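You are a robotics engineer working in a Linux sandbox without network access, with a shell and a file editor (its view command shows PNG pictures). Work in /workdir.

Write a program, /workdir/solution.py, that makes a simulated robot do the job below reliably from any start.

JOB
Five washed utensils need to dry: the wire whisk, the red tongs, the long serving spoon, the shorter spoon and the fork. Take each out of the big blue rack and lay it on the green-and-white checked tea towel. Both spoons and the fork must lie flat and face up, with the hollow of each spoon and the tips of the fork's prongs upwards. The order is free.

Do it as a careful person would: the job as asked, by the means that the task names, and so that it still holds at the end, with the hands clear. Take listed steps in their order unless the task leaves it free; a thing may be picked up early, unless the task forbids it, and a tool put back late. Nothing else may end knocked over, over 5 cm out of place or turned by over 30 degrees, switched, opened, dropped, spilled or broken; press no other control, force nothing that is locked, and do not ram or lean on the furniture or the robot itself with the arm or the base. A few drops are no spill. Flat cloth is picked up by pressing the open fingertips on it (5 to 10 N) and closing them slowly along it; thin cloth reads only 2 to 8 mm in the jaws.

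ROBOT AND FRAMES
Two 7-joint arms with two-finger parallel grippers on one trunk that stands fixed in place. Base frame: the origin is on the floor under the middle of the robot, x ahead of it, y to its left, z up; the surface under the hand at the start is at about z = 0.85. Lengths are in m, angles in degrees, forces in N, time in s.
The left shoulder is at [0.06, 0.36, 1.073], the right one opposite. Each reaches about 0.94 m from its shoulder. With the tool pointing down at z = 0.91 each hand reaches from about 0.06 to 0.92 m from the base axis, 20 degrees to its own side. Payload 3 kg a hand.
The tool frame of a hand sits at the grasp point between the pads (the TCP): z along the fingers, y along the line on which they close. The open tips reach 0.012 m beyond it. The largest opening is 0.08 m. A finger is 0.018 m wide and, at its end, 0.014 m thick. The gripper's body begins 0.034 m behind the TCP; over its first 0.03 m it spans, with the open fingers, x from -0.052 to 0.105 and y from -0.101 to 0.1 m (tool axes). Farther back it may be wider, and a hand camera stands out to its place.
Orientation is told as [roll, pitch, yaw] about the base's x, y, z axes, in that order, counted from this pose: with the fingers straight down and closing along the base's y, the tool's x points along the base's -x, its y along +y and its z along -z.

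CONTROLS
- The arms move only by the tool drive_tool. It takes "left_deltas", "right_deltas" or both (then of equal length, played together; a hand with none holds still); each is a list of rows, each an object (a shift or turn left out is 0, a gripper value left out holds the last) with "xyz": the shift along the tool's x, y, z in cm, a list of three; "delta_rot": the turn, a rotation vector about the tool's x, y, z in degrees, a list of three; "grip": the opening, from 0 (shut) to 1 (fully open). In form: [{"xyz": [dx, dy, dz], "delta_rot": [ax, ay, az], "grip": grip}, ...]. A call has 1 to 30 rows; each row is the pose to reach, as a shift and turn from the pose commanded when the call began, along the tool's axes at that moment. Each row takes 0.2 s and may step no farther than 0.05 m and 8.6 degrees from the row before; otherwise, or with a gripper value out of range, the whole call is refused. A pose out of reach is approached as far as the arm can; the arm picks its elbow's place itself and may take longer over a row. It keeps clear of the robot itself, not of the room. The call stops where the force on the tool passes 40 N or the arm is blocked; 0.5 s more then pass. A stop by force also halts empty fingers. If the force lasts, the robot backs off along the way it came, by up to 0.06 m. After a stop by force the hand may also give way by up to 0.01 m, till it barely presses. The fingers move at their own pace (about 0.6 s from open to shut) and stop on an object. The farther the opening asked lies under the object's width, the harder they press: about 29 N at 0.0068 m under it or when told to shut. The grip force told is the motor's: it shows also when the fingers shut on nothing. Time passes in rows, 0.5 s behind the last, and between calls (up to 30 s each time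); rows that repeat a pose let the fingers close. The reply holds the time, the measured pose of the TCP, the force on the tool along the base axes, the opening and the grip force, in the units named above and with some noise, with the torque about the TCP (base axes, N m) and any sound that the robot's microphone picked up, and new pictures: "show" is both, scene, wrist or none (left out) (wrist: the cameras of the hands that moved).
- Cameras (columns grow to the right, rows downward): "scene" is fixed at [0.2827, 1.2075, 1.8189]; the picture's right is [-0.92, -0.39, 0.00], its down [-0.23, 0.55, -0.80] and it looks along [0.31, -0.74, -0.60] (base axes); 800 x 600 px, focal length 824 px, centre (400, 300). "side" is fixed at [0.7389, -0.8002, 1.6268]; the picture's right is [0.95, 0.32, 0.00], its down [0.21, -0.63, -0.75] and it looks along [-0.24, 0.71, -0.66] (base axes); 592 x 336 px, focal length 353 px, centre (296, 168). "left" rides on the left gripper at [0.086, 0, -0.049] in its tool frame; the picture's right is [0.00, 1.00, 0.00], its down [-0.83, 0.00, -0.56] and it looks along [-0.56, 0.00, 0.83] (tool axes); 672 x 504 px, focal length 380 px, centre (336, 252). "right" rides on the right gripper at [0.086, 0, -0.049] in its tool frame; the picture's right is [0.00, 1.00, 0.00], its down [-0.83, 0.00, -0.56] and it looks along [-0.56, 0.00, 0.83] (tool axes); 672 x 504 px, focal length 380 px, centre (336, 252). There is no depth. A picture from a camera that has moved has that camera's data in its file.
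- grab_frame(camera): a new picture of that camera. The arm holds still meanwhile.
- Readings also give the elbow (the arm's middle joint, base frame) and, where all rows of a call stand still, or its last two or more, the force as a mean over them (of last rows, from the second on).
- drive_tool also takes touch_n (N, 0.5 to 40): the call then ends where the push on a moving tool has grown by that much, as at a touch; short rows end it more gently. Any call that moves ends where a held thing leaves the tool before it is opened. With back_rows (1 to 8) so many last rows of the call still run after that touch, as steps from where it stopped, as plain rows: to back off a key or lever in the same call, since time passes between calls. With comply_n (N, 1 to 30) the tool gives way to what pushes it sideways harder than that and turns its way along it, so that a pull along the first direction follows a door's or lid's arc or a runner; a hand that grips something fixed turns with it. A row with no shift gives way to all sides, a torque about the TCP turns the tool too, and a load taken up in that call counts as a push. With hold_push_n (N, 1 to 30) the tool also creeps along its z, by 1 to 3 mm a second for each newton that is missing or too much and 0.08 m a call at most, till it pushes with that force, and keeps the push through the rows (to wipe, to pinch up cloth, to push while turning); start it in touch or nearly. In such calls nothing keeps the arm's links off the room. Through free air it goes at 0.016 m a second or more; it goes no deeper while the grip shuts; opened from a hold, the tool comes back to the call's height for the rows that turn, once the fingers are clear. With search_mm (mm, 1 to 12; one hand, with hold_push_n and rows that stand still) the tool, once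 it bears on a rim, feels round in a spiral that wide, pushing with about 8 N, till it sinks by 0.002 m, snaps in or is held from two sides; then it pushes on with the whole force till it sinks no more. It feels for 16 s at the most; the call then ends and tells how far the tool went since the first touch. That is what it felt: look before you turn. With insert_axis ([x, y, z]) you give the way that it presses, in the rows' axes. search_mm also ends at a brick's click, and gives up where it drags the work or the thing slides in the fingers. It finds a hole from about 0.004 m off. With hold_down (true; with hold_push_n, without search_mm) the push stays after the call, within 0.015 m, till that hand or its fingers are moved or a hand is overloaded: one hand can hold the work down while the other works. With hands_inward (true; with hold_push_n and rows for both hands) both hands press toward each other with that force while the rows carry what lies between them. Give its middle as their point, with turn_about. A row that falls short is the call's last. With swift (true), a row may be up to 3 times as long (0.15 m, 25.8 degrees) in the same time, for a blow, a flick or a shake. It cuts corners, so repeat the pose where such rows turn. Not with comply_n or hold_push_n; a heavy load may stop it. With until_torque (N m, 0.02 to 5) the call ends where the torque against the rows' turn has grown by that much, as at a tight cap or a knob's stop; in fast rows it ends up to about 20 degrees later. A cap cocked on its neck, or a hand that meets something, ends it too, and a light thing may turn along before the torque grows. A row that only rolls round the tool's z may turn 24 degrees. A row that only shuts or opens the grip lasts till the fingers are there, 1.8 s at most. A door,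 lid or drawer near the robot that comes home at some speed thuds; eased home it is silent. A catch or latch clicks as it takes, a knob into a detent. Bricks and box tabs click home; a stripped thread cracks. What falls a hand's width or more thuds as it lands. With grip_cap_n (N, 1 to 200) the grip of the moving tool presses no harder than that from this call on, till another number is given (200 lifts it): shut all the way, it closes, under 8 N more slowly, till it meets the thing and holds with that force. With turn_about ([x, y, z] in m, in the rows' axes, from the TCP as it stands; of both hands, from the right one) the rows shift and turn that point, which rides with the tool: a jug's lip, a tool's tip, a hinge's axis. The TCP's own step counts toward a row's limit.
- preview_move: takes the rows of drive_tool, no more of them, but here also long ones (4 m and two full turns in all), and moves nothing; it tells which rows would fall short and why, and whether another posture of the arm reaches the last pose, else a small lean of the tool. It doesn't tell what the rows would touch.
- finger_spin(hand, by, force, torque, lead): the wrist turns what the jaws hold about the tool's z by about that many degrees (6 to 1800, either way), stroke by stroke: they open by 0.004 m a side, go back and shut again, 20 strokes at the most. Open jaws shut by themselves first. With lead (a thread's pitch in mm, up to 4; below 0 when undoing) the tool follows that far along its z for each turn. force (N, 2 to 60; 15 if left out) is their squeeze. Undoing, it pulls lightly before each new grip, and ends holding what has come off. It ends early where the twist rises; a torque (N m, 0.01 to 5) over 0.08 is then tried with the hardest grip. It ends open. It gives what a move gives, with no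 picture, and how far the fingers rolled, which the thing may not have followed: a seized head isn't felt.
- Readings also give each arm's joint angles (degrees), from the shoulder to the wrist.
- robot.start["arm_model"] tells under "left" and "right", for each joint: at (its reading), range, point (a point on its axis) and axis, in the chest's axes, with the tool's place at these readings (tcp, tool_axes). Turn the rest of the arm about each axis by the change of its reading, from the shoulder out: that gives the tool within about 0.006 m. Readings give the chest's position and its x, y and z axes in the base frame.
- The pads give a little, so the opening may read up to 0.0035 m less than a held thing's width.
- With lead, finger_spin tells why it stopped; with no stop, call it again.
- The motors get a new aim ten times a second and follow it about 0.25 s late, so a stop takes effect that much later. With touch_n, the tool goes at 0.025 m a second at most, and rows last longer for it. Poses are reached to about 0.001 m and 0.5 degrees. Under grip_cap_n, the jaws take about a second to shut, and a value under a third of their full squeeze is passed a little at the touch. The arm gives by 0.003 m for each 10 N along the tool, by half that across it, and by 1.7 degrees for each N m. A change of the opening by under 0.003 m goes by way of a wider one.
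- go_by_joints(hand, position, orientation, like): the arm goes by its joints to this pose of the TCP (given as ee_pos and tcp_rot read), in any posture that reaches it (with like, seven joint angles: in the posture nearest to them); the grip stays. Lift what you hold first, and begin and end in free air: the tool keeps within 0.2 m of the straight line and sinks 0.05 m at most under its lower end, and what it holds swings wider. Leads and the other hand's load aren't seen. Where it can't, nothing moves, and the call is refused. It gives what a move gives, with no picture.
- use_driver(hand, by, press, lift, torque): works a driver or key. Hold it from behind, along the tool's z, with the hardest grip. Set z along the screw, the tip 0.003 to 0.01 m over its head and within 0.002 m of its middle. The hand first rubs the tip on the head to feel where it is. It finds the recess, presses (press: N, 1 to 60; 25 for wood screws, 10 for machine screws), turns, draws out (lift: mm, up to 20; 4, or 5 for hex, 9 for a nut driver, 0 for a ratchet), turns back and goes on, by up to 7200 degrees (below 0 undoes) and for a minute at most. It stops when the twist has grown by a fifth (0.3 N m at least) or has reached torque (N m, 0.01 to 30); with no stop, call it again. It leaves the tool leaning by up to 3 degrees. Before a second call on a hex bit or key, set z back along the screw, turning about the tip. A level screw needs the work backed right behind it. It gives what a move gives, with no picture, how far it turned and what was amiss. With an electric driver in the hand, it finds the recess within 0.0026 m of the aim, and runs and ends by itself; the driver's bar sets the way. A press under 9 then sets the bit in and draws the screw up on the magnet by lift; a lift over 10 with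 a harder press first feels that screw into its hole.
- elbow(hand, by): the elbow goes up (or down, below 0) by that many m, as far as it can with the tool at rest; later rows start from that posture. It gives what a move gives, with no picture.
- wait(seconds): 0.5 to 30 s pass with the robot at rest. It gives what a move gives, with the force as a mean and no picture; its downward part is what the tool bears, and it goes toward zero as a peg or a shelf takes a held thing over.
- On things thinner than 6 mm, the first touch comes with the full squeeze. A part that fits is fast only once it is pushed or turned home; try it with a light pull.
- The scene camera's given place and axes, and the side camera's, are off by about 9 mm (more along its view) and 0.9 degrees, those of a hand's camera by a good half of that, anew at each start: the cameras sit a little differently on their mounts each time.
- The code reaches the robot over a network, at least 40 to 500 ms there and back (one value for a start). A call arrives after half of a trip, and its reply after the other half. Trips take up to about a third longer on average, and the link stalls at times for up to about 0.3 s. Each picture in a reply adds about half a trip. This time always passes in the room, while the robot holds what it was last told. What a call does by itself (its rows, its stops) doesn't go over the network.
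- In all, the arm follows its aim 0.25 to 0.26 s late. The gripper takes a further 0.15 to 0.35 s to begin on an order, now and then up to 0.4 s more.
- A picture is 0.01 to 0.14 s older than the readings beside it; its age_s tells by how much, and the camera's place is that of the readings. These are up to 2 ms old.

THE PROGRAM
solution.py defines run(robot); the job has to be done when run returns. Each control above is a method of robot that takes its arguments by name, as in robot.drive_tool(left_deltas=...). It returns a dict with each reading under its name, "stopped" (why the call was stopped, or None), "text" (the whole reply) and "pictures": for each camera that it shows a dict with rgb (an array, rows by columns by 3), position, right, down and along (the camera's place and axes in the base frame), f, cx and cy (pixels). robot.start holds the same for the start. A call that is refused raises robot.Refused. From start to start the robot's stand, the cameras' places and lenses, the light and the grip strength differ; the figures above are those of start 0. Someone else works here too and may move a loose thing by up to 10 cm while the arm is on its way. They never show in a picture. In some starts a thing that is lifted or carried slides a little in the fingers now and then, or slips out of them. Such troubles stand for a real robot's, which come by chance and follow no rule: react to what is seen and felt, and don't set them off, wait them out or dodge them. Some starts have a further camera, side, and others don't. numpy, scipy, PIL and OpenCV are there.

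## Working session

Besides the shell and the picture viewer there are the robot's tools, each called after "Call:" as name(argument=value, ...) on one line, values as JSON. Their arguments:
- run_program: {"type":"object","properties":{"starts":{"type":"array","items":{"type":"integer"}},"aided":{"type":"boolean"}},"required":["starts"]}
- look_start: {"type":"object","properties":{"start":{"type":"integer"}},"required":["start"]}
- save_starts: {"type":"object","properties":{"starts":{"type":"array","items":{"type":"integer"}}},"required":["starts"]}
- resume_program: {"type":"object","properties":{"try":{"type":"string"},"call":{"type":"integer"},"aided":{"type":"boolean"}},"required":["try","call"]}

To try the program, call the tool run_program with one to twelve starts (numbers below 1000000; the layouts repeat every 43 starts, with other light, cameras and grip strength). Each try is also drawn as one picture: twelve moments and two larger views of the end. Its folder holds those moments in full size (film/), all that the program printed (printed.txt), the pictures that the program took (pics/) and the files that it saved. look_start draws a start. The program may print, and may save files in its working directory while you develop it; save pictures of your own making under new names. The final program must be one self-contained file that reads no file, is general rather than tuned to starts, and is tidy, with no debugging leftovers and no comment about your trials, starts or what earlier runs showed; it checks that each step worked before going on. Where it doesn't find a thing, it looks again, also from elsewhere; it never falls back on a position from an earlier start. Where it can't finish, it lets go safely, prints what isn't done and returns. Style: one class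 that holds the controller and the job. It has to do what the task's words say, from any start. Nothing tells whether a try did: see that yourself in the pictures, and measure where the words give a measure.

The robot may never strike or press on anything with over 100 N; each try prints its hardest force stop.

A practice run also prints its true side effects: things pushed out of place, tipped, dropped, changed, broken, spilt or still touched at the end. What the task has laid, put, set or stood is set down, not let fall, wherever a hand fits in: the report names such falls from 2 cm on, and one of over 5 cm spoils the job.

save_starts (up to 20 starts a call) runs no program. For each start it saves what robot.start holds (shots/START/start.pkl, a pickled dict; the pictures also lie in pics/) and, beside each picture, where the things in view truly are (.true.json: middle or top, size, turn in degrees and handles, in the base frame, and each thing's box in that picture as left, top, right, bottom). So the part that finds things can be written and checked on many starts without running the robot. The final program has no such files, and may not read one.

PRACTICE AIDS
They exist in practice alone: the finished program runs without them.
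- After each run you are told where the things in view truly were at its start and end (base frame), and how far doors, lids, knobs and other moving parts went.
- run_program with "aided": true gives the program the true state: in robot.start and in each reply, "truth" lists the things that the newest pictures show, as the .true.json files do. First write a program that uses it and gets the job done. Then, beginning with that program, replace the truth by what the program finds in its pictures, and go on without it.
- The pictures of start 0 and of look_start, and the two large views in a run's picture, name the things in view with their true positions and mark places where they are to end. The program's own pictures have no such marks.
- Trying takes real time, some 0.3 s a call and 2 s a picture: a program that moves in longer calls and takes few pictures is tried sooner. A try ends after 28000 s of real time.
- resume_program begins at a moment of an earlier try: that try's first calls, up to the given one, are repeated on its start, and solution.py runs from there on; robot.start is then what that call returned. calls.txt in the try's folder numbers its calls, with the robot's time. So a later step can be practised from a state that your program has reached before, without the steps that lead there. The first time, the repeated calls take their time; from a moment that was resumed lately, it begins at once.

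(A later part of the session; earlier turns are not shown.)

```bash
cd /workdir; cat dev/exp13.py; sed -n 1,330p dev/main.py
```

```text
# practice: how can a rocked spoon be gripped
def _run(robot):
    LIMIT[0] = 900
    job = DryingJob(robot); job.park('left'); job.settle()
    seed = int(robot.start['right_ee_pos'][0] * 1e4); rnd = np.random.default_rng(seed)
    c = np.array(robot.truth['blue cup rack']['centre']); job.look(np.array([*c[:2], 0.86]), np.array([0, 0, 0.45]), 90.0)
    def see(name): job.picture(); return robot.truth[name]
    def grip(name, along, roll, aside):
        t = robot.truth[name]; yaw = t['yaw']; angles = (yaw + 180, LEAN, roll); opening = 2 * (0.005 + abs(aside) + 0.01)
        position = np.array([*t['centre'][:2], RACK_FLOOR_Z + tip_depth(LEAN) + 0.001 + (opening / 2 + 0.012) * abs(np.sin(np.radians(roll)))]) + along * heading(yaw) + aside * heading(yaw + 270)
        job.move(position + [0, 0, 0.04], angles, opening, step=0.02); job.settle(); job.move(position + [0, 0, 0.005], angles, step=0.005, touch_n=4)
        touched = job.feel_down(position[2] - 0.006, 2.5); z = job.aim['right'][0][2]
        job.move_to_height(z + 0.0015); job.set_fingers(0.0); w0 = job.opening(); t1 = robot.truth[name]['tilt']
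        job.move_to_height(z + 0.02, step=0.005); job.move(job.aim['right'][0] + [0, 0, 0.04], (yaw + 180, LEAN, 0), step=0.02); u = see(name)
        return f"touch {touched} {z - position[2]:.4f} w {w0} {job.opening()} tilt {t['tilt']} {t1} {u['tilt']} z {u['centre'][2]}"
    def put(home, roll):
        p, a = home; a = (a[0], LEAN, roll); job.move(p + [0, 0, 0.03], a, step=0.01); job.settle(); job.feel_down(p[2] - 0.008, 2.5); job.move_to_height(job.aim['right'][0][2] + 0.003)
        job.set_fingers(0.016); job.set_fingers(0.028); job.move_to_height(p[2] + 0.06, step=0.008)
    trials = [(0, 0), (0, 0.008), (0, -0.008), (8, 0), (8, 0.008), (8, -0.008), (14, 0), (14, 0.008), (14, -0.008)]
    for name in ('serving spoon', 'spoon'):
        t = robot.truth[name]; home = hand_pose(np.array([*t['centre'][:2], RACK_FLOOR_Z, t['yaw'], 0, 0]), GRIP_AT[name], 1)
        job.travel(*home, 0.04); log('EXP', name, 'flat', grip(name, GRIP_AT[name], 0, 0))
        for k in rnd.permutation(len(trials))[:9 if name != 'spoon' else 6]:
            if not job.holds(name): break
            side = rnd.choice([-1, 1]); put(home, 17 * side); t = see(name)
            if t['tilt'] > 30: break
            roll, aside = trials[k]
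            log('EXP', name, 'side', side, 'roll', roll, 'aside', aside, grip(name, GRIP_AT[name], roll * side * (t['tilt'] > 8), aside * side))
            if not job.holds(name):
                if job.opening() > EMPTY: put(home, -40 * side)
                else: job.set_fingers(0.03)
                t = see(name); log('EXP  righted', t['tilt'])
                if t['tilt'] > 30: break
                log('EXP  again', grip(name, GRIP_AT[name], 0, 0))
        if job.is_laden('right'): put(home, 0)
        job.rise()
"""Takes five washed utensils out of the blue rack and lays them on the checked tea towel."""
import contextlib
import functools
import itertools

import cv2
import numpy as np
from scipy.optimize import least_squares
from scipy.spatial.transform import Rotation

# ---- The robot (lengths in m, angles in degrees) ----
TOOL_DOWN = np.diag([-1.0, 1.0, -1.0])
SHOULDER = {"left": np.array([0.06, 0.36, 1.073]), "right": np.array([0.06, -0.36, 1.073])}
ELBOW = 3  # its place among an arm's joints
WRIST_REACH = 0.713
MIRROR = {"left": -1, "right": 1}  # the way that an arm's upright joints count
WRIST_MIDDLE = 45.0  # the right tool's yaw to the arm's line, with the last joint in the middle
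CAMERA_ON_TOOL = np.array([0.086, 0.0, -0.049])
GAZE = np.radians(27.0)  # from the tool's z to the middle of what the fingers leave in view
MAX_OPENING = 0.08
FINGERTIP = 0.012
HAND_RADIUS = 0.13
EMPTY = 0.0008  # jaws that read less hold nothing
ON_EDGE = 0.0035  # and jaws that read less hold a handle that stands on its edge
COUNTER_Z = 0.85
TRAVEL_Z = 1.02
CARRY_Z = 1.15  # a utensil clears the rack's rim from here even if it swings down in the fingers
LEAN = 15.0  # the hand holds things at this pitch, which extends its reach and its camera's view
REST = {"left": np.array([0.35, 0.55, 1.25]), "right": np.array([0.42, -0.4, 1.2])}
MEETING = np.array([0.52, 0.0, 1.15])  # where one hand passes a thing to the other

# ---- The things ----
RED, GREEN, BLUE = range(3)
RACK_FLOOR_Z = COUNTER_Z + 0.013
RACK_RIM_Z = COUNTER_Z + 0.102
RACK_HALF_SIZE = 0.25
RACK_WALL = 0.012
SIDES = np.array([0.0, 90.0, 180.0, 270.0])
CLOTH_Z = COUNTER_Z + 0.004
# A utensil's pose is (x, y, z, yaw, pitch, roll) of the point under its middle, with x towards its head.
# Its shape is made of strands of oval sections: (x, y, z, half width, half height) in mm and how solid it is there.
# They are laid in this order, so that little is carried over or set down beside a spoon, which rocks easily.
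SHAPES = {
    "tongs": [[(-108, 9 * side, 15, 2.5, 10, 1), (31, 24 * side, 15, 2.5, 9, 1), (35, 24.5 * side, 15, 2, 8, -1),
               (72, 28 * side, 15, 2, 8, -1), (78, 29 * side, 15, 3, 10, 1), (108, 31.5 * side, 15, 3, 15, 1),
               (129, 33 * side, 15, 2, 6, 1)] for side in (-1, 1)] + [[(-138, 0, 15, 6, 6, 1), (-120, 0, 15, 9, 12, 1)]],
    "fork": [[(-96, 0, 2, 3, 1, 1), (-90, 0, 2, 5, 1, 1), (-75, 0, 2, 4.7, 1, 1), (-20, 0, 9, 3.6, 1, 1),
              (5, 0, 11, 2.8, 1, 1), (15, 0, 11, 2.5, 1, 1), (25, 0, 9, 6.5, 1, 1), (35, 0, 7, 11, 1, 1),
              (48, 0, 3, 12, 1, 1), (52, 0, 2, 12, 1, 0.5), (62, 0, 1, 12, 1, 0.5), (80, 0, 7, 12, 1, 0.5),
              (97, 0, 20, 11, 1, 0.4)]],
    "serving spoon": [[(-134, 0, 2, 3, 1, 1), (-125, 0, 2, 8.3, 1, 1), (-100, 0, 2.5, 8, 1, 1), (-20, 0, 14, 6, 1, 1),
                       (32, 0, 21, 4.2, 1, 1), (53, 0, 19.5, 5, 1, 1), (60, 0, 19, 15, 2, 1), (72, 0, 18, 24, 3, 1),
                       (94, 0, 16, 28.5, 3, 1), (112, 0, 15, 24, 3, 1), (126, 0, 14, 14, 2, 1), (134, 0, 14, 3, 1, 1)]],
    "whisk": [[(-134, 0, 11, 10, 10, 1), (-24, 0, 17, 10.5, 10.5, 1), (-16, 0, 17, 5, 5, 1), (20, 0, 20, 11, 11, 0.7),
               (60, 0, 23, 21, 21, 0.4), (100, 0, 26, 27, 27, 0.3), (125, 0, 28, 22, 22, 0.3), (143, 0, 29, 6, 6, 0.3)]],
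    "spoon": [[(-94, 0, 2, 3, 1, 1), (-88, 0, 2, 6, 1, 1), (-70, 0, 2, 5.7, 1, 1), (-10, 0, 12.5, 3.8, 1, 1),
               (20, 0, 17, 2.8, 1, 1), (34, 0, 16, 3.5, 1, 1), (40, 0, 15, 11, 1, 1), (50, 0, 13, 17, 2, 1),
               (64, 0, 12, 19.5, 2, 1), (78, 0, 11, 17, 2, 1), (88, 0, 11, 11, 1, 1), (94, 0, 11, 3, 1, 1)]],
}
GRIP_AT = {"tongs": -0.005, "whisk": -0.045, "fork": -0.008, "serving spoon": 0.012, "spoon": 0.0}
GRIP_AT_FACE_DOWN = {"fork": 0.05, "serving spoon": -0.005, "spoon": -0.043}  # where they are then off the ground
HANDS_APART = 0.033  # along a handle that both hands hold
HELD_WIDTH = {"tongs": (0.008, 0.024), "whisk": (0.015, 0.025), "fork": (ON_EDGE, 0.026),
              "serving spoon": (ON_EDGE, 0.017), "spoon": (ON_EDGE, 0.013)}
NEEDS_LEVEL = {"tongs": 0.1, "whisk": 0.3, "fork": 0.7, "serving spoon": 1.0, "spoon": 1.0}
RESTING_ROLLS = {"tongs": (0,), "whisk": (0,), "fork": (0, 180, 90, -90), "serving spoon": (0, 180), "spoon": (0, 180)}
FACE_UP = ("fork", "serving spoon", "spoon")
ROCKED_TILT = 8.0  # a spoon that seems to lean more is patted flat
MAX_TILT = 16.0  # and what seems to lean more than this is laid anew
MAX_TRIES = 10
SAME = 0.45  # two finds that overlap more are one thing
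SEEN = 0.42  # the least agreement between a shape and the pictures that counts as seeing it
CONFIRMED = 0.46  # the least that a closer look has to give
SURE = 0.66  # the agreement that ends a search
# How far a rough pose may be off: along, across and up, then in yaw, pitch and roll.
RACK_SPREAD = (0.008, 0.002, 0.001, 2, 0.5, 0)
COUNTER_SPREAD = (0.008, 0.003, 0.004, 2, 2, 5)
CLOSE_SPREAD = (0.009, 0.003, 0.003, 2, 2, 10)
PROPPED_SPREAD = (0.009, 0.003, 0.006, 2, 4, 10)


def rotation(angles):
    """The tool's axes for (yaw, pitch, roll)."""
    return Rotation.from_euler("ZYX", angles, degrees=True).as_matrix() @ TOOL_DOWN


def heading(yaw):
    """The level unit vector at this yaw."""
    return np.array([np.cos(np.radians(yaw)), np.sin(np.radians(yaw)), 0.0])


def wrap(angle, low=-180.0, period=360.0):
    return (angle - low) % period + low


def azimuth(hand, position):
    return np.degrees(np.arctan2(position[1] - SHOULDER[hand][1], position[0] - SHOULDER[hand][0]))


def wrist_yaw(hand, position, yaw):
    """The same yaw, counted as the wrist joint reaches it at this position."""
    return wrap(yaw, azimuth(hand, position) + MIRROR[hand] * WRIST_MIDDLE - 180)


def stretch(hand, position, angles):
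    """The distance from the shoulder to the wrist that a tool pose needs."""
    axis = rotation(angles)[:, 2]
    arm = position - 0.207 * axis - SHOULDER[hand]
    return np.hypot(np.linalg.norm(np.cross(arm, axis)) - 0.088, arm @ axis)


def in_reach(hand, position, angles):
    """The position, drawn towards the shoulder till the arm reaches it with ease."""
    position = np.array(position)
    while stretch(hand, position, angles) > WRIST_REACH - 0.015 and position[0] > 0.2:
        position -= 0.005 * heading(azimuth(hand, position))
    return position


def viewing_pose(target, eye, yaw):
    """The tool pose at which a hand camera at `eye` has `target` in the middle of its free view."""
    ray = (target - eye) / np.linalg.norm(target - eye)
    roll = np.arcsin(ray @ heading(yaw + 90) / np.cos(GAZE))
    pitch = np.arctan2(np.tan(GAZE), np.cos(roll)) - np.arctan2(ray @ heading(yaw), -ray[2])
    angles = np.array([yaw, np.degrees(pitch), np.degrees(roll)])
    return eye - rotation(angles) @ CAMERA_ON_TOOL, angles


# ---- Pictures ----
def remount(view, mount):
    """The view with its camera shifted and turned by `mount`, given in the camera's axes."""
    return dict(view, position=view["position"] + mount[:3] @ view["axes"],
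                axes=Rotation.from_rotvec(mount[3:]).as_matrix() @ view["axes"])


def project(view, points):
    local = (points - view["position"]) @ view["axes"].T
    return local[..., :2] / np.maximum(local[..., 2:], 1e-3) * view["f"] + view["centre"]


def sample(view, image, points):
    """The values of an image of this view at points in the room; NaN outside of it."""
    pixels = project(view, points).astype(np.float32)
    return cv2.remap(image, pixels, None, cv2.INTER_LINEAR, borderValue=(np.nan,) * 4)


def hide(view, points):
    """Blanks the part of a view that a body with these corners covers."""
    cv2.fillConvexPoly(view["colour"], cv2.convexHull(project(view, points).astype(np.int32)), (np.nan,) * 3)


def halved(view):
    return dict(view, colour=cv2.resize(view["colour"], None, fx=0.5, fy=0.5, interpolation=cv2.INTER_AREA),
                f=view["f"] / 2, centre=(view["centre"] - 0.5) / 2)


def plane(centre, yaw, half_size, cell):
    """A level grid of points whose first index runs along `yaw`."""
    along, across = (np.arange(-round(half / cell), round(half / cell) + 1) * cell for half in half_size)
    return centre + along[:, None, None] * heading(yaw) + across[None, :, None] * heading(yaw + 90)


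def make_view(picture):
    """A picture as white-balanced logarithms of its colours, with its camera's data."""
    colour = np.log(picture["rgb"].astype(np.float32) + 12.0)
    grey = colour[(np.ptp(colour, axis=2) < 0.18) & (colour[..., 1] > 4.0) & (colour[..., 1] < 5.5)]
    return {"colour": colour - (np.median(grey - grey[:, 1:2], axis=0) if len(grey) else 0.0),
            "position": np.array(picture["position"]),
            "axes": np.array([picture["right"], picture["down"], picture["along"]]),
            "f": picture["f"], "centre": np.array([picture["cx"], picture["cy"]]) - 0.5}


def tint(colour, channel):
    """How far one colour channel exceeds both others."""
    return colour[..., channel] - np.maximum(colour[..., channel - 1], colour[..., channel - 2])


def largest_patch(mask, gap):
    """The largest region of a mask once gaps of so many cells are closed."""
    mask = cv2.morphologyEx(mask.astype(np.uint8), cv2.MORPH_OPEN, np.ones((3, 3)))
    mask = cv2.morphologyEx(np.pad(mask, gap), cv2.MORPH_CLOSE, np.ones((gap, gap)))[gap:-gap, gap:-gap]
    count, labels, stats, _ = cv2.connectedComponentsWithStats(mask)
    return labels == 1 + np.argmax(stats[1:, cv2.CC_STAT_AREA]) if count > 1 else mask > 0


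def texture(view, points):
    """The local contrast of the red channel, in which the towel's stripes are darkest."""
    red = sample(view, np.ascontiguousarray(view["colour"][..., 0]), points)
    seen = np.isfinite(red)
    red = np.where(seen, red, np.nanmean(red))
    return cv2.GaussianBlur(red, (0, 0), 0.8) - cv2.GaussianBlur(red, (0, 0), 10), seen


def fit_mount(views, centre):
    """How the camera truly sits on the hand: the mount with which all rays to the towel's checks meet."""
    mount = np.zeros(6)
    grid = plane(centre, 0.0, (0.23, 0.27), 0.001)
    for _ in range(2):
        placed = [remount(view, mount) for view in views]
        images = [np.clip(128 + 200 * texture(view, grid)[0], 0, 255).astype(np.uint8) for view in placed]
        cloth = largest_patch(tint(sample(placed[0], placed[0]["colour"], grid), GREEN) > 0.12, 41)
        corners = cv2.goodFeaturesToTrack(images[0], 400, 0.03, 7, blockSize=7,
                                          mask=cv2.erode(cloth.astype(np.uint8), np.ones((9, 9))))
        rays, good = [], []
        for view, image in zip(placed, images):
            likeness = cv2.matchTemplate(image[30:-30, 30:-30], images[0][60:-60, 60:-60], cv2.TM_CCOEFF_NORMED)
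            shift = np.float32(cv2.minMaxLoc(likeness)[3]) - 30
            flow = dict(winSize=(17, 17), maxLevel=1, flags=cv2.OPTFLOW_USE_INITIAL_FLOW)
            there, found, error = cv2.calcOpticalFlowPyrLK(images[0], image, corners, corners + shift, **flow)
            back = cv2.calcOpticalFlowPyrLK(image, images[0], there, there - shift, **flow)[0]
            good.append(((found > 0) & (error < 14) & (np.linalg.norm(back - corners, axis=2) < 0.5))[:, 0])
            ray = (grid[0, 0] + np.pad(there[:, 0, ::-1], ((0, 0), (0, 1))) * 0.001 - view["position"]) @ view["axes"].T
            rays.append(ray / np.linalg.norm(ray, axis=1, keepdims=True))
        shared = np.sum(good, axis=0) >= 3
        rays, good = np.array(rays)[:, shared], np.array(good)[:, shared]

        def misses(trial):
            moved = [remount(view, trial) for view in views]
            eyes = np.array([view["position"] for view in moved])
            ways = rays @ np.array([view["axes"] for view in moved])
            aside = (np.eye(3) - ways[..., :, None] * ways[..., None, :]) * good[..., None, None]
            spots = np.linalg.solve(aside.sum(0), np.einsum("vpij,vj->pi", aside, eyes)[..., None])[..., 0]
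            return np.append(np.einsum("vpij,vpj->vpi", aside, spots - eyes[:, None])[good] / 0.0004, trial / 0.005)

        mount = least_squares(misses, mount, loss="soft_l1", f_scale=0.5, x_scale=0.005).x
    return mount


# ---- The towel and the rack ----
def outline(views, grid, channel):
    """The rectangle (middle, yaw, half sizes) round the largest green or blue patch on a 2 mm grid, or None."""
    least, gap = {GREEN: (0.05, 23), BLUE: (0.16, 9)}[channel]
    tints = np.array([tint(sample(view, cv2.blur(view["colour"], (3, 3)), grid), channel) for view in views])
    patch = grid[largest_patch((tints > least).sum(axis=0) > 0.5 * np.isfinite(tints).sum(axis=0), gap)]
    if len(patch) * 0.002 ** 2 < 0.025:
        return None
    middle, size, yaw = cv2.minAreaRect(patch[:, :2].astype(np.float32))
    if size[0] > size[1]:
        size, yaw = size[::-1], yaw + 90
    return np.array([*middle, np.median(patch[:, 2])]), wrap(yaw, -90, 180), np.array(size) / 2 + 0.001


def relief(views, centre, yaw, half_size):
    """A 4 mm grid of points on the towel, each at the height where the views agree on its pattern."""
    grid = plane(centre, yaw, half_size, 0.001)
    heights = COUNTER_Z + np.arange(-0.004, 0.047, 0.002)
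    discord = []
    for height in heights:
        grid[..., 2] = height
        contrast, seen = map(np.array, zip(*(texture(view, grid) for view in views)))
        count, contrast = seen.sum(axis=0, dtype=np.float32), seen * contrast
        energy = (contrast ** 2).sum(axis=0)
        shared, whole = (cv2.GaussianBlur(image, (0, 0), 4)[::4, ::4]
                         for image in (contrast.sum(axis=0) ** 2 - energy, (count - 1) * energy))
        discord.append(1 - shared / (whole + 0.02) + height - heights[0])
    weight = (np.min(discord, axis=0) / discord) ** 12
    grid = grid[::4, ::4].copy()
    grid[..., 2] = cv2.medianBlur(np.float32(np.tensordot(heights, weight, 1) / weight.sum(axis=0)), 3)
    return grid


def within(rectangle, points):
    """How far points lie inside a rectangle."""
    middle, yaw, half_size = rectangle
    return (half_size - np.abs((points - middle) @ np.array([heading(yaw), heading(yaw + 90)]).T)).min(axis=-1)


def wall(rack, outward):
    """Points on both faces of the rack's wall that looks this way."""
    places = itertools.product((RACK_HALF_SIZE, RACK_HALF_SIZE - RACK_WALL), np.linspace(-1, 1, 51) * RACK_HALF_SIZE,
                               (0, -0.012, -0.025, -0.045, RACK_FLOOR_Z - RACK_RIM_Z, COUNTER_Z - RACK_RIM_Z - 0.004))
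    return rack[0] + np.array(list(places)) @ np.array([heading(outward), heading(outward + 90), [0, 0, 1]])


def walls(rack):
    return np.vstack([wall(rack, outward) for outward in rack[1] + SIDES])


def focus(view, rack, target):
    """The view of a point without the rack's walls that stand before it.

    Outside of the rack, blue is turned grey: there it is no sign of the background, as steel mirrors it."""
    colour = view["colour"]
    is_blue = (tint(colour, BLUE) > 0.03) & (within(rack, target) < 0)
    view = dict(view, colour=np.where(is_blue[..., None], colour.mean(axis=2, keepdims=True), colour))
    for outward in rack[1] + SIDES:
        beyond = (np.array([view["position"], target]) - rack[0]) @ heading(outward) > RACK_HALF_SIZE
        if beyond[0] != beyond[1]:
            hide(view, wall(rack, outward))
    return view


# ---- The utensils ----
@functools.cache
def sections(name):
    """The utensil's sections at close steps, in m."""
    rows = []
    for strand in map(np.array, SHAPES[name]):
        along = np.arange(strand[0, 0], strand[-1, 0], 2.5)
        rows.append(np.column_stack([np.interp(along, strand[:, 0], column) for column in strand.T]))
    return np.vstack(rows) * ([0.001] * 5 + [1])


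def half_width(name, along):
    strand = np.array(SHAPES[name][0]) / 1000
    return np.interp(along, strand[:, 0], np.abs(strand[:, 1]) + strand[:, 3])


def frame(pose):
    return Rotation.from_euler("ZYX", pose[..., 3:], degrees=True).as_matrix()


def spine(name, pose):
    """The middles of the utensil's sections in the room."""
    return pose[:3] + sections(name)[:, :3] @ frame(pose).T


def skin(name, pose):
    """Points on the utensil's sides and top."""
    shape, middles, side = sections(name), spine(name, pose), heading(pose[3] + 90)
    return np.vstack([middles + shape[:, 3:4] * side, middles - shape[:, 3:4] * side, middles + shape[:, 4:5] * [0, 0, 1]])


def distance_to(name, pose, points):
    """How far points lie outside the utensil's outline, seen from above."""
    along, aside = ((points - pose[:3]) @ heading(pose[3] + turn) for turn in (0, 90))
    ends = sections(name)[:, 0]
    return np.maximum(np.abs(aside) - half_width(name, along), np.maximum(ends.min() - along, along - ends.max()))
```

```bash
cd /workdir; sed -n 330,700p dev/main.py
```

```text
def handle_at(name, pose, along):
    """The middle of the utensil's section so far from its middle."""
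    off = np.abs(sections(name)[:, 0] - along)
    return spine(name, pose)[off < off.min() + 0.001].mean(axis=0)


def overlap(name, pose, other, other_pose, margin=0.003):
    """The share of the utensil's length that lies over another's outline."""
    return np.mean(distance_to(other, other_pose, spine(name, pose)) < margin)


def is_same(name, pose, other, other_pose):
    """Whether two finds lie so much along each other that they must be one thing."""
    parallel = (heading(pose[3]) @ heading(other_pose[3])) ** 2
    shared = max(overlap(name, pose, other, other_pose), overlap(other, other_pose, name, pose))
    return parallel * shared > SAME and (name == "tongs") == (other == "tongs")  # red isn't taken for steel


def doubt(name, pose, rack):
    """What to take off the agreement along the rack's wall, where the shadow at its foot looks rather like a handle."""
    return 0.12 * (np.abs(within(rack, spine(name, pose))).max() < 0.04)


def shoved(name, pose, along, shift):
    """Where the lying utensil slides and swings to when it is shifted so far from its middle."""
    lever, inertia, side = along - GRIP_AT[name], 0.5 * sections(name)[:, 0].max() ** 2, heading(pose[3] + 90)
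    give = shift @ side / (inertia + lever ** 2)
    return pose + [*give * inertia * side, np.degrees(give * lever), 0, 0]


def tilt(pose):
    return np.degrees(np.arccos(np.clip(frame(pose)[2, 2], -1, 1)))


def is_face_down(name, pose):
    return name in FACE_UP and tilt(pose) > 125


def resting_poses(name, pose, ground):
    """The poses in which the utensil could rest at this place, face up first."""
    shape, pitches, poses = sections(name), np.arange(-15.0, 15.0), []
    for roll in RESTING_ROLLS[name]:
        up = frame(np.array([0, 0, 0, 0, 0, roll]))[2]
        underside = shape[:, :3] @ up - shape[:, 3:5] @ np.abs(up[1:])
        lifts = np.max(np.outer(np.tan(np.radians(pitches)), shape[:, 0]) - underside, axis=1)
        lift, pitch = (lifts.min(), pitches[np.argmin(lifts)]) if roll else (0.0, 0.0)
        rest = np.array([0, 0, ground + lift, pose[3], pitch, roll])
        rest[:2] = (handle_at(name, pose, 0.0) - handle_at(name, rest, 0.0))[:2]
        poses.append(rest)
    return poses


def propped(name, rough, ground, eye):
    """The poses in which either end of the utensil, or all of it, is raised, and that look like this one from a point."""
    ray = eye - handle_at(name, rough, 0.0)
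    shift = ray / ray[2] * sections(name)[:, 0].max() * np.sin(np.radians(18))
    return [rest + [*shift, 0, pitch, 0] for rest in resting_poses(name, rough, ground)[:2] for pitch in (-18, 0, 18)]


def features(view, name):
    """The view's colours, how like the utensil each pixel is (red for the tongs, else colourless), and its fine lines."""
    colour = view["colour"]
    if name == "tongs":
        alike = tint(colour, RED) / 0.3 - 0.5
    else:
        green = colour[..., 1] - (colour[..., 0] + colour[..., 2]) / 2
        alike = 1.15 - np.maximum(np.maximum(tint(colour, BLUE) / 0.3, green / 0.1), tint(colour, RED) / 0.5)
    lines = np.maximum(*(cv2.morphologyEx(np.nan_to_num(colour[..., 1]), kind, np.ones((3, 3)))
                         for kind in (cv2.MORPH_TOPHAT, cv2.MORPH_BLACKHAT)))
    lines = cv2.GaussianBlur(lines, (0, 0), 1.5) ** 2
    return np.dstack([colour, np.clip(alike, 0, 1), lines / (lines + 0.0064)]).astype(np.float32)


def unbroken(alike, window):
    """The likeness, much lessened where the rack's bars or the towel's stripes cross within the window."""
    alike = np.nan_to_num(alike, nan=1.0)
    return 0.25 * alike + 0.75 * cv2.morphologyEx(alike, cv2.MORPH_OPEN, np.ones(window))


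def agreement(view, image, shape, poses, band):
    """For each pose and section, how well the image shows the section's two edges and what lies between them."""
    axes = frame(poses)
    middle = poses[:, None, :3] + shape[:, :3] @ axes.transpose(0, 2, 1)
    normal = np.cross(axes[:, None, :, 0], middle - view["position"])
    normal /= np.linalg.norm(normal, axis=2, keepdims=True)
    extent = np.linalg.norm(normal @ axes[:, :, 1:] * shape[:, 3:5], axis=2, keepdims=True)
    centre = project(view, middle)
    rim = project(view, middle + normal * extent) - centre
    pixel = 1 / np.maximum(np.linalg.norm(rim, axis=2, keepdims=True), 0.1)
    inner, outer, far = np.maximum(1 - band * pixel, 0), 1 + band * pixel, 1 + 5 * pixel
    spots = np.array([centre + share * rim for share in (-outer, -inner, 0, inner, outer, -far, far)], np.float32)
    values = cv2.remap(image, spots.reshape(-1, len(shape), 2), None, cv2.INTER_LINEAR, borderValue=(np.nan,) * 4)
    values[..., 3] = unbroken(values[..., 3], (1, 13))
    values = values.reshape(len(spots), len(poses), len(shape), -1)
    step = np.linalg.norm(values[[0, 4], ..., :3] - values[[1, 3], ..., :3], axis=3)
    edges, inside, outside = step / (step + 0.3), values[1:4, ..., 3].mean(axis=0), values[[0, 4], ..., 3]
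    contrast = inside - outside + 0.6 * edges * inside * outside  # on the bare counter, only its edges show steel
    wires = values[1:4, ..., 4].mean(axis=0) - values[5:, ..., 4]
    sides = 0.5 * edges + contrast * shape[:, 5] + 2.5 * wires * (1 - np.abs(shape[:, 5]))
    marks = (sides.mean(axis=0) + sides.min(axis=0)) / 2
    return np.where(np.isnan(values[2, ..., 0]), np.nan, marks)


def refine(views, name, pose, spread):
    """The pose near this one that agrees best with the views, and its agreement.

    `spread` tells how far to search: along, across and up, then in yaw, pitch and roll."""
    shape = sections(name)
    weight = np.tile(np.where(shape[:, 3] > 0.011, 2 * shape[:, 5], 1.0), len(views))
    images = [features(view, name) for view in views]
    random = np.random.default_rng(0)
    spread, axes = np.array(spread), np.array([heading(pose[3]), heading(pose[3] + 90), [0, 0, 1]])
    for band in (5, 4, 3, 2.5, 2, 2, 1.5, 1.5, 1.5, 1.5, 1.5, 1.5):
        steps = np.vstack([np.zeros(6), random.normal(size=(160, 6)) * spread])
        poses = pose + np.hstack([steps[:, :3] @ axes, steps[:, 3:]])
        marks = np.hstack([agreement(view, image, shape, poses, band) for view, image in zip(views, images)])
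        scores = np.nan_to_num(marks) @ weight / (np.isfinite(marks) @ weight + 5)
        best = np.argsort(-scores)[:10]
        pose = poses[best[:4]].mean(axis=0)
        spread = 0.55 * spread + 0.45 * steps[best].std(axis=0)
    return poses[best[0]], scores[best[0]]


def best_fit(views, name, rough, ground):
    """Of all the ways in which the utensil could lie near a rough pose, the one that the views show, and its agreement."""
    fits = [refine(views, name, start, CLOSE_SPREAD) for start in [rough, *resting_poses(name, rough, ground)]]
    fits += [refine(views, name, start, PROPPED_SPREAD) for start in propped(name, rough, ground, views[0]["position"])]
    return max(fits, key=lambda fit: fit[1] + 0.04 * (tilt(fit[0]) < MAX_TILT))  # flat and face up is likeliest


def stencils(name, cell):
    """The utensil from above, as weights for the likeness and for the edges of an image."""
    shape = sections(name)
    outside = np.abs(np.arange(-22, 23) * cell - shape[:, 1:2]) - shape[:, 3:4]
    zones = np.array([outside < 0, (outside > 0.001) & (outside < 0.007), np.abs(outside) < 0.0015], np.float32)
    body, surround, rim = zones / np.maximum(zones.sum(axis=2, keepdims=True), 1)
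    rows = np.abs(np.arange(-75, 76)[:, None] * cell - shape[:, 0]) / cell
    share = np.maximum(1 - rows, 0) / len(shape)
    return np.float32(share @ ((body - surround) * shape[:, 5:])), np.float32(share @ rim)


def peaks(view, name, region):
    """The places in a rectangle where one view looks most like the utensil, as rough poses, the best first."""
    cell, centre = 0.002, region[0]
    body, rim = stencils(name, cell)
    image = features(dict(view, colour=cv2.GaussianBlur(view["colour"], (0, 0), 0.6)), name)
    found = []
    for yaw in range(0, 180, 3):
        grid = plane(centre + [0, 0, 0.01], yaw, np.max(region[2]) * 1.1 + np.array([0.13, 0.044]), cell)
        flat = sample(view, image, grid)
        inside = np.isfinite(flat[..., 3]) & (within(region, grid) > 0)
        step = np.nan_to_num(np.linalg.norm(np.gradient(flat[..., :3], axis=1), axis=2))
        alike = np.where(inside, unbroken(flat[..., 3], (17, 1)), np.float32(0.3))
        for turn, way in ((0, 1), (180, -1)):
            score = (cv2.matchTemplate(alike, body[::way].copy(), cv2.TM_CCORR)
                     + 0.5 * cv2.matchTemplate(inside * step / (step + 0.15), rim[::way].copy(), cv2.TM_CCORR))
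            for _ in range(3):
                row, column = np.unravel_index(np.argmax(score), score.shape)
                found.append((score[row, column], [*grid[row + 75, column + 22, :2], centre[2], yaw + turn, 0, 0]))
                score[max(row - 50, 0):row + 50, max(column - 8, 0):column + 8] = -1
    return [np.array(pose) for _, pose in sorted(found, reverse=True)]


def is_near(name, pose, other_pose):
    return abs(wrap(pose[3] - other_pose[3])) < 20 and distance_to(name, other_pose, pose[:3]) < 0.015


def distinct(name, poses, count=None):
    """The first so many of these poses that are not about the same as an earlier one."""
    chosen = []
    for pose in poses:
        if not any(is_near(name, pose, other) for other in chosen):
            chosen.append(pose)
        if len(chosen) == count:
            break
    return chosen


def cheapest(costs, clash):
    """One option from each list of costs, with the least sum; clash(i, j) adds a cost to each pair of options."""
    choices, totals = np.zeros((1, 0), int), np.zeros(1)
    for later, cost in enumerate(costs):
        sums = totals[:, None] + cost + sum(clash(earlier, later)[choices[:, earlier]] for earlier in range(later))
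        kept = np.argsort(sums, axis=None)[:20000]
        choices, totals = np.column_stack([choices[kept // len(cost)], kept % len(cost)]), sums.flat[kept]
    return choices[0]


def assign(options):
    """From each utensil's list of (pose, agreement), the likeliest, so that no two are the same thing."""
    names, lists = list(options), [fits + [(None, SEEN)] for fits in options.values()]

    def clash(first, second):
        return np.array([[a is not None and b is not None and is_same(names[first], a, names[second], b)
                          for b, _ in lists[second]] for a, _ in lists[first]], float)

    choice = cheapest([np.array([-score for _, score in fits]) for fits in lists], clash)
    return [(name, *fits[index]) for name, fits, index in zip(names, lists, choice) if fits[index][0] is not None]


# ---- Room for the hand ----
def clearance(position, angles, opening, obstacles):
    """The least distance to these points from the hand's body and, given an opening, from its jaws."""
    local = (obstacles - position) @ rotation(angles)
    boxes = [[(-0.03, -0.101, -0.2), (0.03, 0.101, -0.034)], [(-0.052, -0.101, -0.2), (0.105, 0.101, -0.045)]]
    if opening is not None:
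        boxes.append([(-0.009, -opening / 2 - 0.016, -0.034), (0.009, opening / 2 + 0.016, FINGERTIP)])
    return min(np.maximum(low - local, local - high).max(axis=1).min() for low, high in np.array(boxes))


def tip_depth(pitch):
    """From the TCP down to the lowest edge of the fingertips."""
    return FINGERTIP * np.cos(np.radians(pitch)) + 0.009 * np.sin(np.radians(abs(pitch)))


def grip_place(name, pose):
    return (GRIP_AT_FACE_DOWN if is_face_down(name, pose) else GRIP_AT)[name]


def hand_pose(pose, along, facing, pitch=LEAN):
    """The tool pose that grips a lying utensil so far from its middle; the camera is over its head if facing > 0."""
    position = pose[:3] + along * heading(pose[3]) + [0, 0, tip_depth(pitch) + 0.001]
    return position, np.array([pose[3] + 90 + 90 * facing, pitch, 0.0])


def reachable(position, angles):
    return stretch("right", position, angles) < WRIST_REACH


def strain(position, angles):
    """A cost for poses for which the right arm has to fold up tightly or to swing its elbow aside."""
    twist = wrap(angles[0] - azimuth("right", position - 0.207 * rotation(angles)[:, 2]) - WRIST_MIDDLE)
    return 2 * max(0.2 - stretch("right", position, angles), 0) + 0.002 * max(abs(twist) - 160, 0)


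def finger_pose(edge, yaw, pitch):
    """The tool pose that has the lower edge of the shut fingertips at this point."""
    angles = np.array([yaw, pitch, 0.0])
    return edge - rotation(angles) @ [0.009, 0, FINGERTIP], angles


def release_opening(name):
    return 2 * half_width(name, GRIP_AT[name]) + 0.012


class DryingJob:
    """Moves the arms, looks, and takes the utensils over one by one."""

    def __init__(self, robot):
        self.robot = robot
        self.state = robot.start
        self.aim = {hand: self.pose(hand) for hand in REST}  # the pose that each hand was last told
        self.stopped = None  # why the robot stopped the last move, if it did
        self.twisted = dict.fromkeys(REST, False)  # whether an arm's posture has kept it from a pose
        self.mount = np.zeros(6)
        self.rack = self.towel = self.surface = None
        self.spots = {}  # for each utensil, the places on the towel where it could be laid
        self.poses = {}  # where each utensil was last seen
        self.hunches = []  # (name, pose, agreement) of the leads that a closer look has left unsure
        self.misses = []  # where the fingers went down in vain
        self.put_back = set()  # those that were taken back into the rack to make room
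        self.lifted = set()  # those that have been in the hand
        self.laid = set()  # those that were set down on the towel when they last left the hand
        self.origin = None  # the tool pose at which the held utensil was gripped, or can else be put down

    # ---- Moving ----
    def pose(self, hand="right"):
        position = np.array(self.state[hand + "_ee_pos"])
        roll, pitch, yaw = self.state[hand + "_tcp_rot"]
        wound = azimuth(hand, position) - MIRROR[hand] * self.state[hand + "_joint angles"][-1]  # the yaw, roughly
        return position, np.array([wrap(yaw, wound - 180), pitch, roll])

    def opening(self, hand="right"):
        return self.state[hand + "_gripper_width"]

    def holds(self, name, hand="right"):
        return HELD_WIDTH[name][0] < self.opening(hand) < HELD_WIDTH[name][1]

    def settle(self):
        """Lets the arms come to rest, and goes on from where they are."""
        self.state = self.robot.wait(seconds=0.5)
        self.aim = {hand: self.pose(hand) for hand in REST}

    def move(self, position, angles=None, opening=None, step=0.045, hand="right", **options):
        """Drives the tool straight to a pose; tells whether it got there without a stop."""
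        start, start_angles = self.aim[hand]
        position = np.asarray(position, float)
        angles = np.array(start_angles if angles is None else angles, float)
        turn = wrap(angles[0] - start_angles[0])
        angles[0] = start_angles[0] + turn if abs(turn) < 10 else wrist_yaw(hand, position, angles[0])
        count = int(max(np.linalg.norm(position - start) / step, np.abs(angles - start_angles).sum() / 8.4)) + 1
        for shares in np.array_split(np.arange(1, count + 1) / count, (count - 1) // 30 + 1):
            origin, axes = self.aim[hand][0], rotation(self.aim[hand][1])
            path = [(start + share * (position - start), start_angles + share * (angles - start_angles)) for share in shares]
            rows = [{"xyz": (100 * (point - origin) @ axes).tolist(),
                     "delta_rot": Rotation.from_matrix(axes.T @ rotation(turned)).as_rotvec(degrees=True).tolist()}
                    for point, turned in path]
            if opening is not None:
                rows[0]["grip"] = min(opening / MAX_OPENING, 1.0)
            self.state = self.robot.drive_tool(**{hand + "_deltas": rows}, **options)
            self.aim[hand] = path[-1]
            self.stopped = self.state["stopped"]
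            if self.stopped or self.miss(hand, *path[-1]) > 0.012:
                self.settle()
                if self.stopped or self.miss(hand, *path[-1]) > 0.008:
                    self.twisted[hand] |= not self.stopped and self.is_at_limit(hand)
                    return False
        return True

    def is_at_limit(self, hand):
        """Whether a joint of the shoulder or the wrist is at its end; for the elbow, no other posture would help."""
        ends = np.transpose(self.robot.start["arm_model"][hand]["range"])
        at_end = np.abs(ends - self.state[hand + "_joint angles"]).min(axis=0) < 3
        return at_end.any() and not at_end[ELBOW]

    def miss(self, hand, position, angles):
        """How far the tool is from a pose, with ten degrees counted like 17 mm."""
        here, turned = self.pose(hand)
        return np.linalg.norm(here - position) + 0.1 * Rotation.from_matrix(rotation(turned).T @ rotation(angles)).magnitude()

    def move_to_height(self, height, hand="right", **options):
        return self.move([*self.aim[hand][0][:2], height], hand=hand, **options)

    def rise(self, hand="right"):
        """Lifts the hand above the rack's rim; a lost load stops the arm once, so it tries twice."""
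        top = in_reach(hand, [*self.aim[hand][0][:2], TRAVEL_Z], self.aim[hand][1])
        return any(self.aim[hand][0][2] > TRAVEL_Z - 0.01 or self.move(top, step=0.03, hand=hand) for _ in range(2))

    def relax(self, position, angles, hand):
        """Takes the hand to high above a point by the arm's joints, into a posture far from their limits."""
        position = in_reach(hand, [*position[:2], max(position[2], CARRY_Z + 0.05)], angles)
        self.robot.elbow(hand=hand, by=0.4)
        self.move_to_height(position[2], hand)
        out = azimuth(hand, position)
        posture = [MIRROR[hand] * out, -20, 0, 120, 0, 80, MIRROR[hand] * (out - wrist_yaw(hand, position, angles[0]))]
        with contextlib.suppress(self.robot.Refused):
            self.robot.go_by_joints(hand=hand, position=position.tolist(), like=[float(angle) for angle in posture],
                                    orientation=[float(wrap(angle)) for angle in angles[::-1]])
        self.twisted[hand] = False
        self.settle()

    def travel(self, position, angles, opening=None, hand="right"):
        """Goes to a pose, or to above it if it is lower than the way over the rack's rim."""
        above = in_reach(hand, [*position[:2], max(position[2], TRAVEL_Z)], angles)
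        if not self.rise(hand) and self.stopped:
            return False
        arrived = not self.twisted[hand] and self.move(above, angles, opening, hand=hand)
        if not arrived and (self.twisted[hand] or not self.stopped):
            self.relax(above, angles, hand)
            arrived = self.move(above, angles, opening, hand=hand)
        return arrived

    def set_fingers(self, opening, hand="right"):
        for _ in range(2):
            self.state = self.robot.drive_tool(**{hand + "_deltas": [{"grip": min(opening / MAX_OPENING, 1.0)}] * 2})
            if not self.state["stopped"]:
                return
            self.settle()

    def feel_down(self, lowest, force, hand="right"):
        """Lowers the tool slowly till it touches something; tells whether it did."""
        return not self.move_to_height(lowest, hand, step=0.001, touch_n=force)

    def release(self, opening, hand="right"):
        """Opens the fingers little by little and draws them up and away."""
        for width in np.arange(opening, self.opening(hand) + 0.003, -0.012)[::-1]:
            self.set_fingers(width, hand)
        self.move_to_height(self.aim[hand][0][2] + 0.025, hand, step=0.008)
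        self.rise(hand)
```

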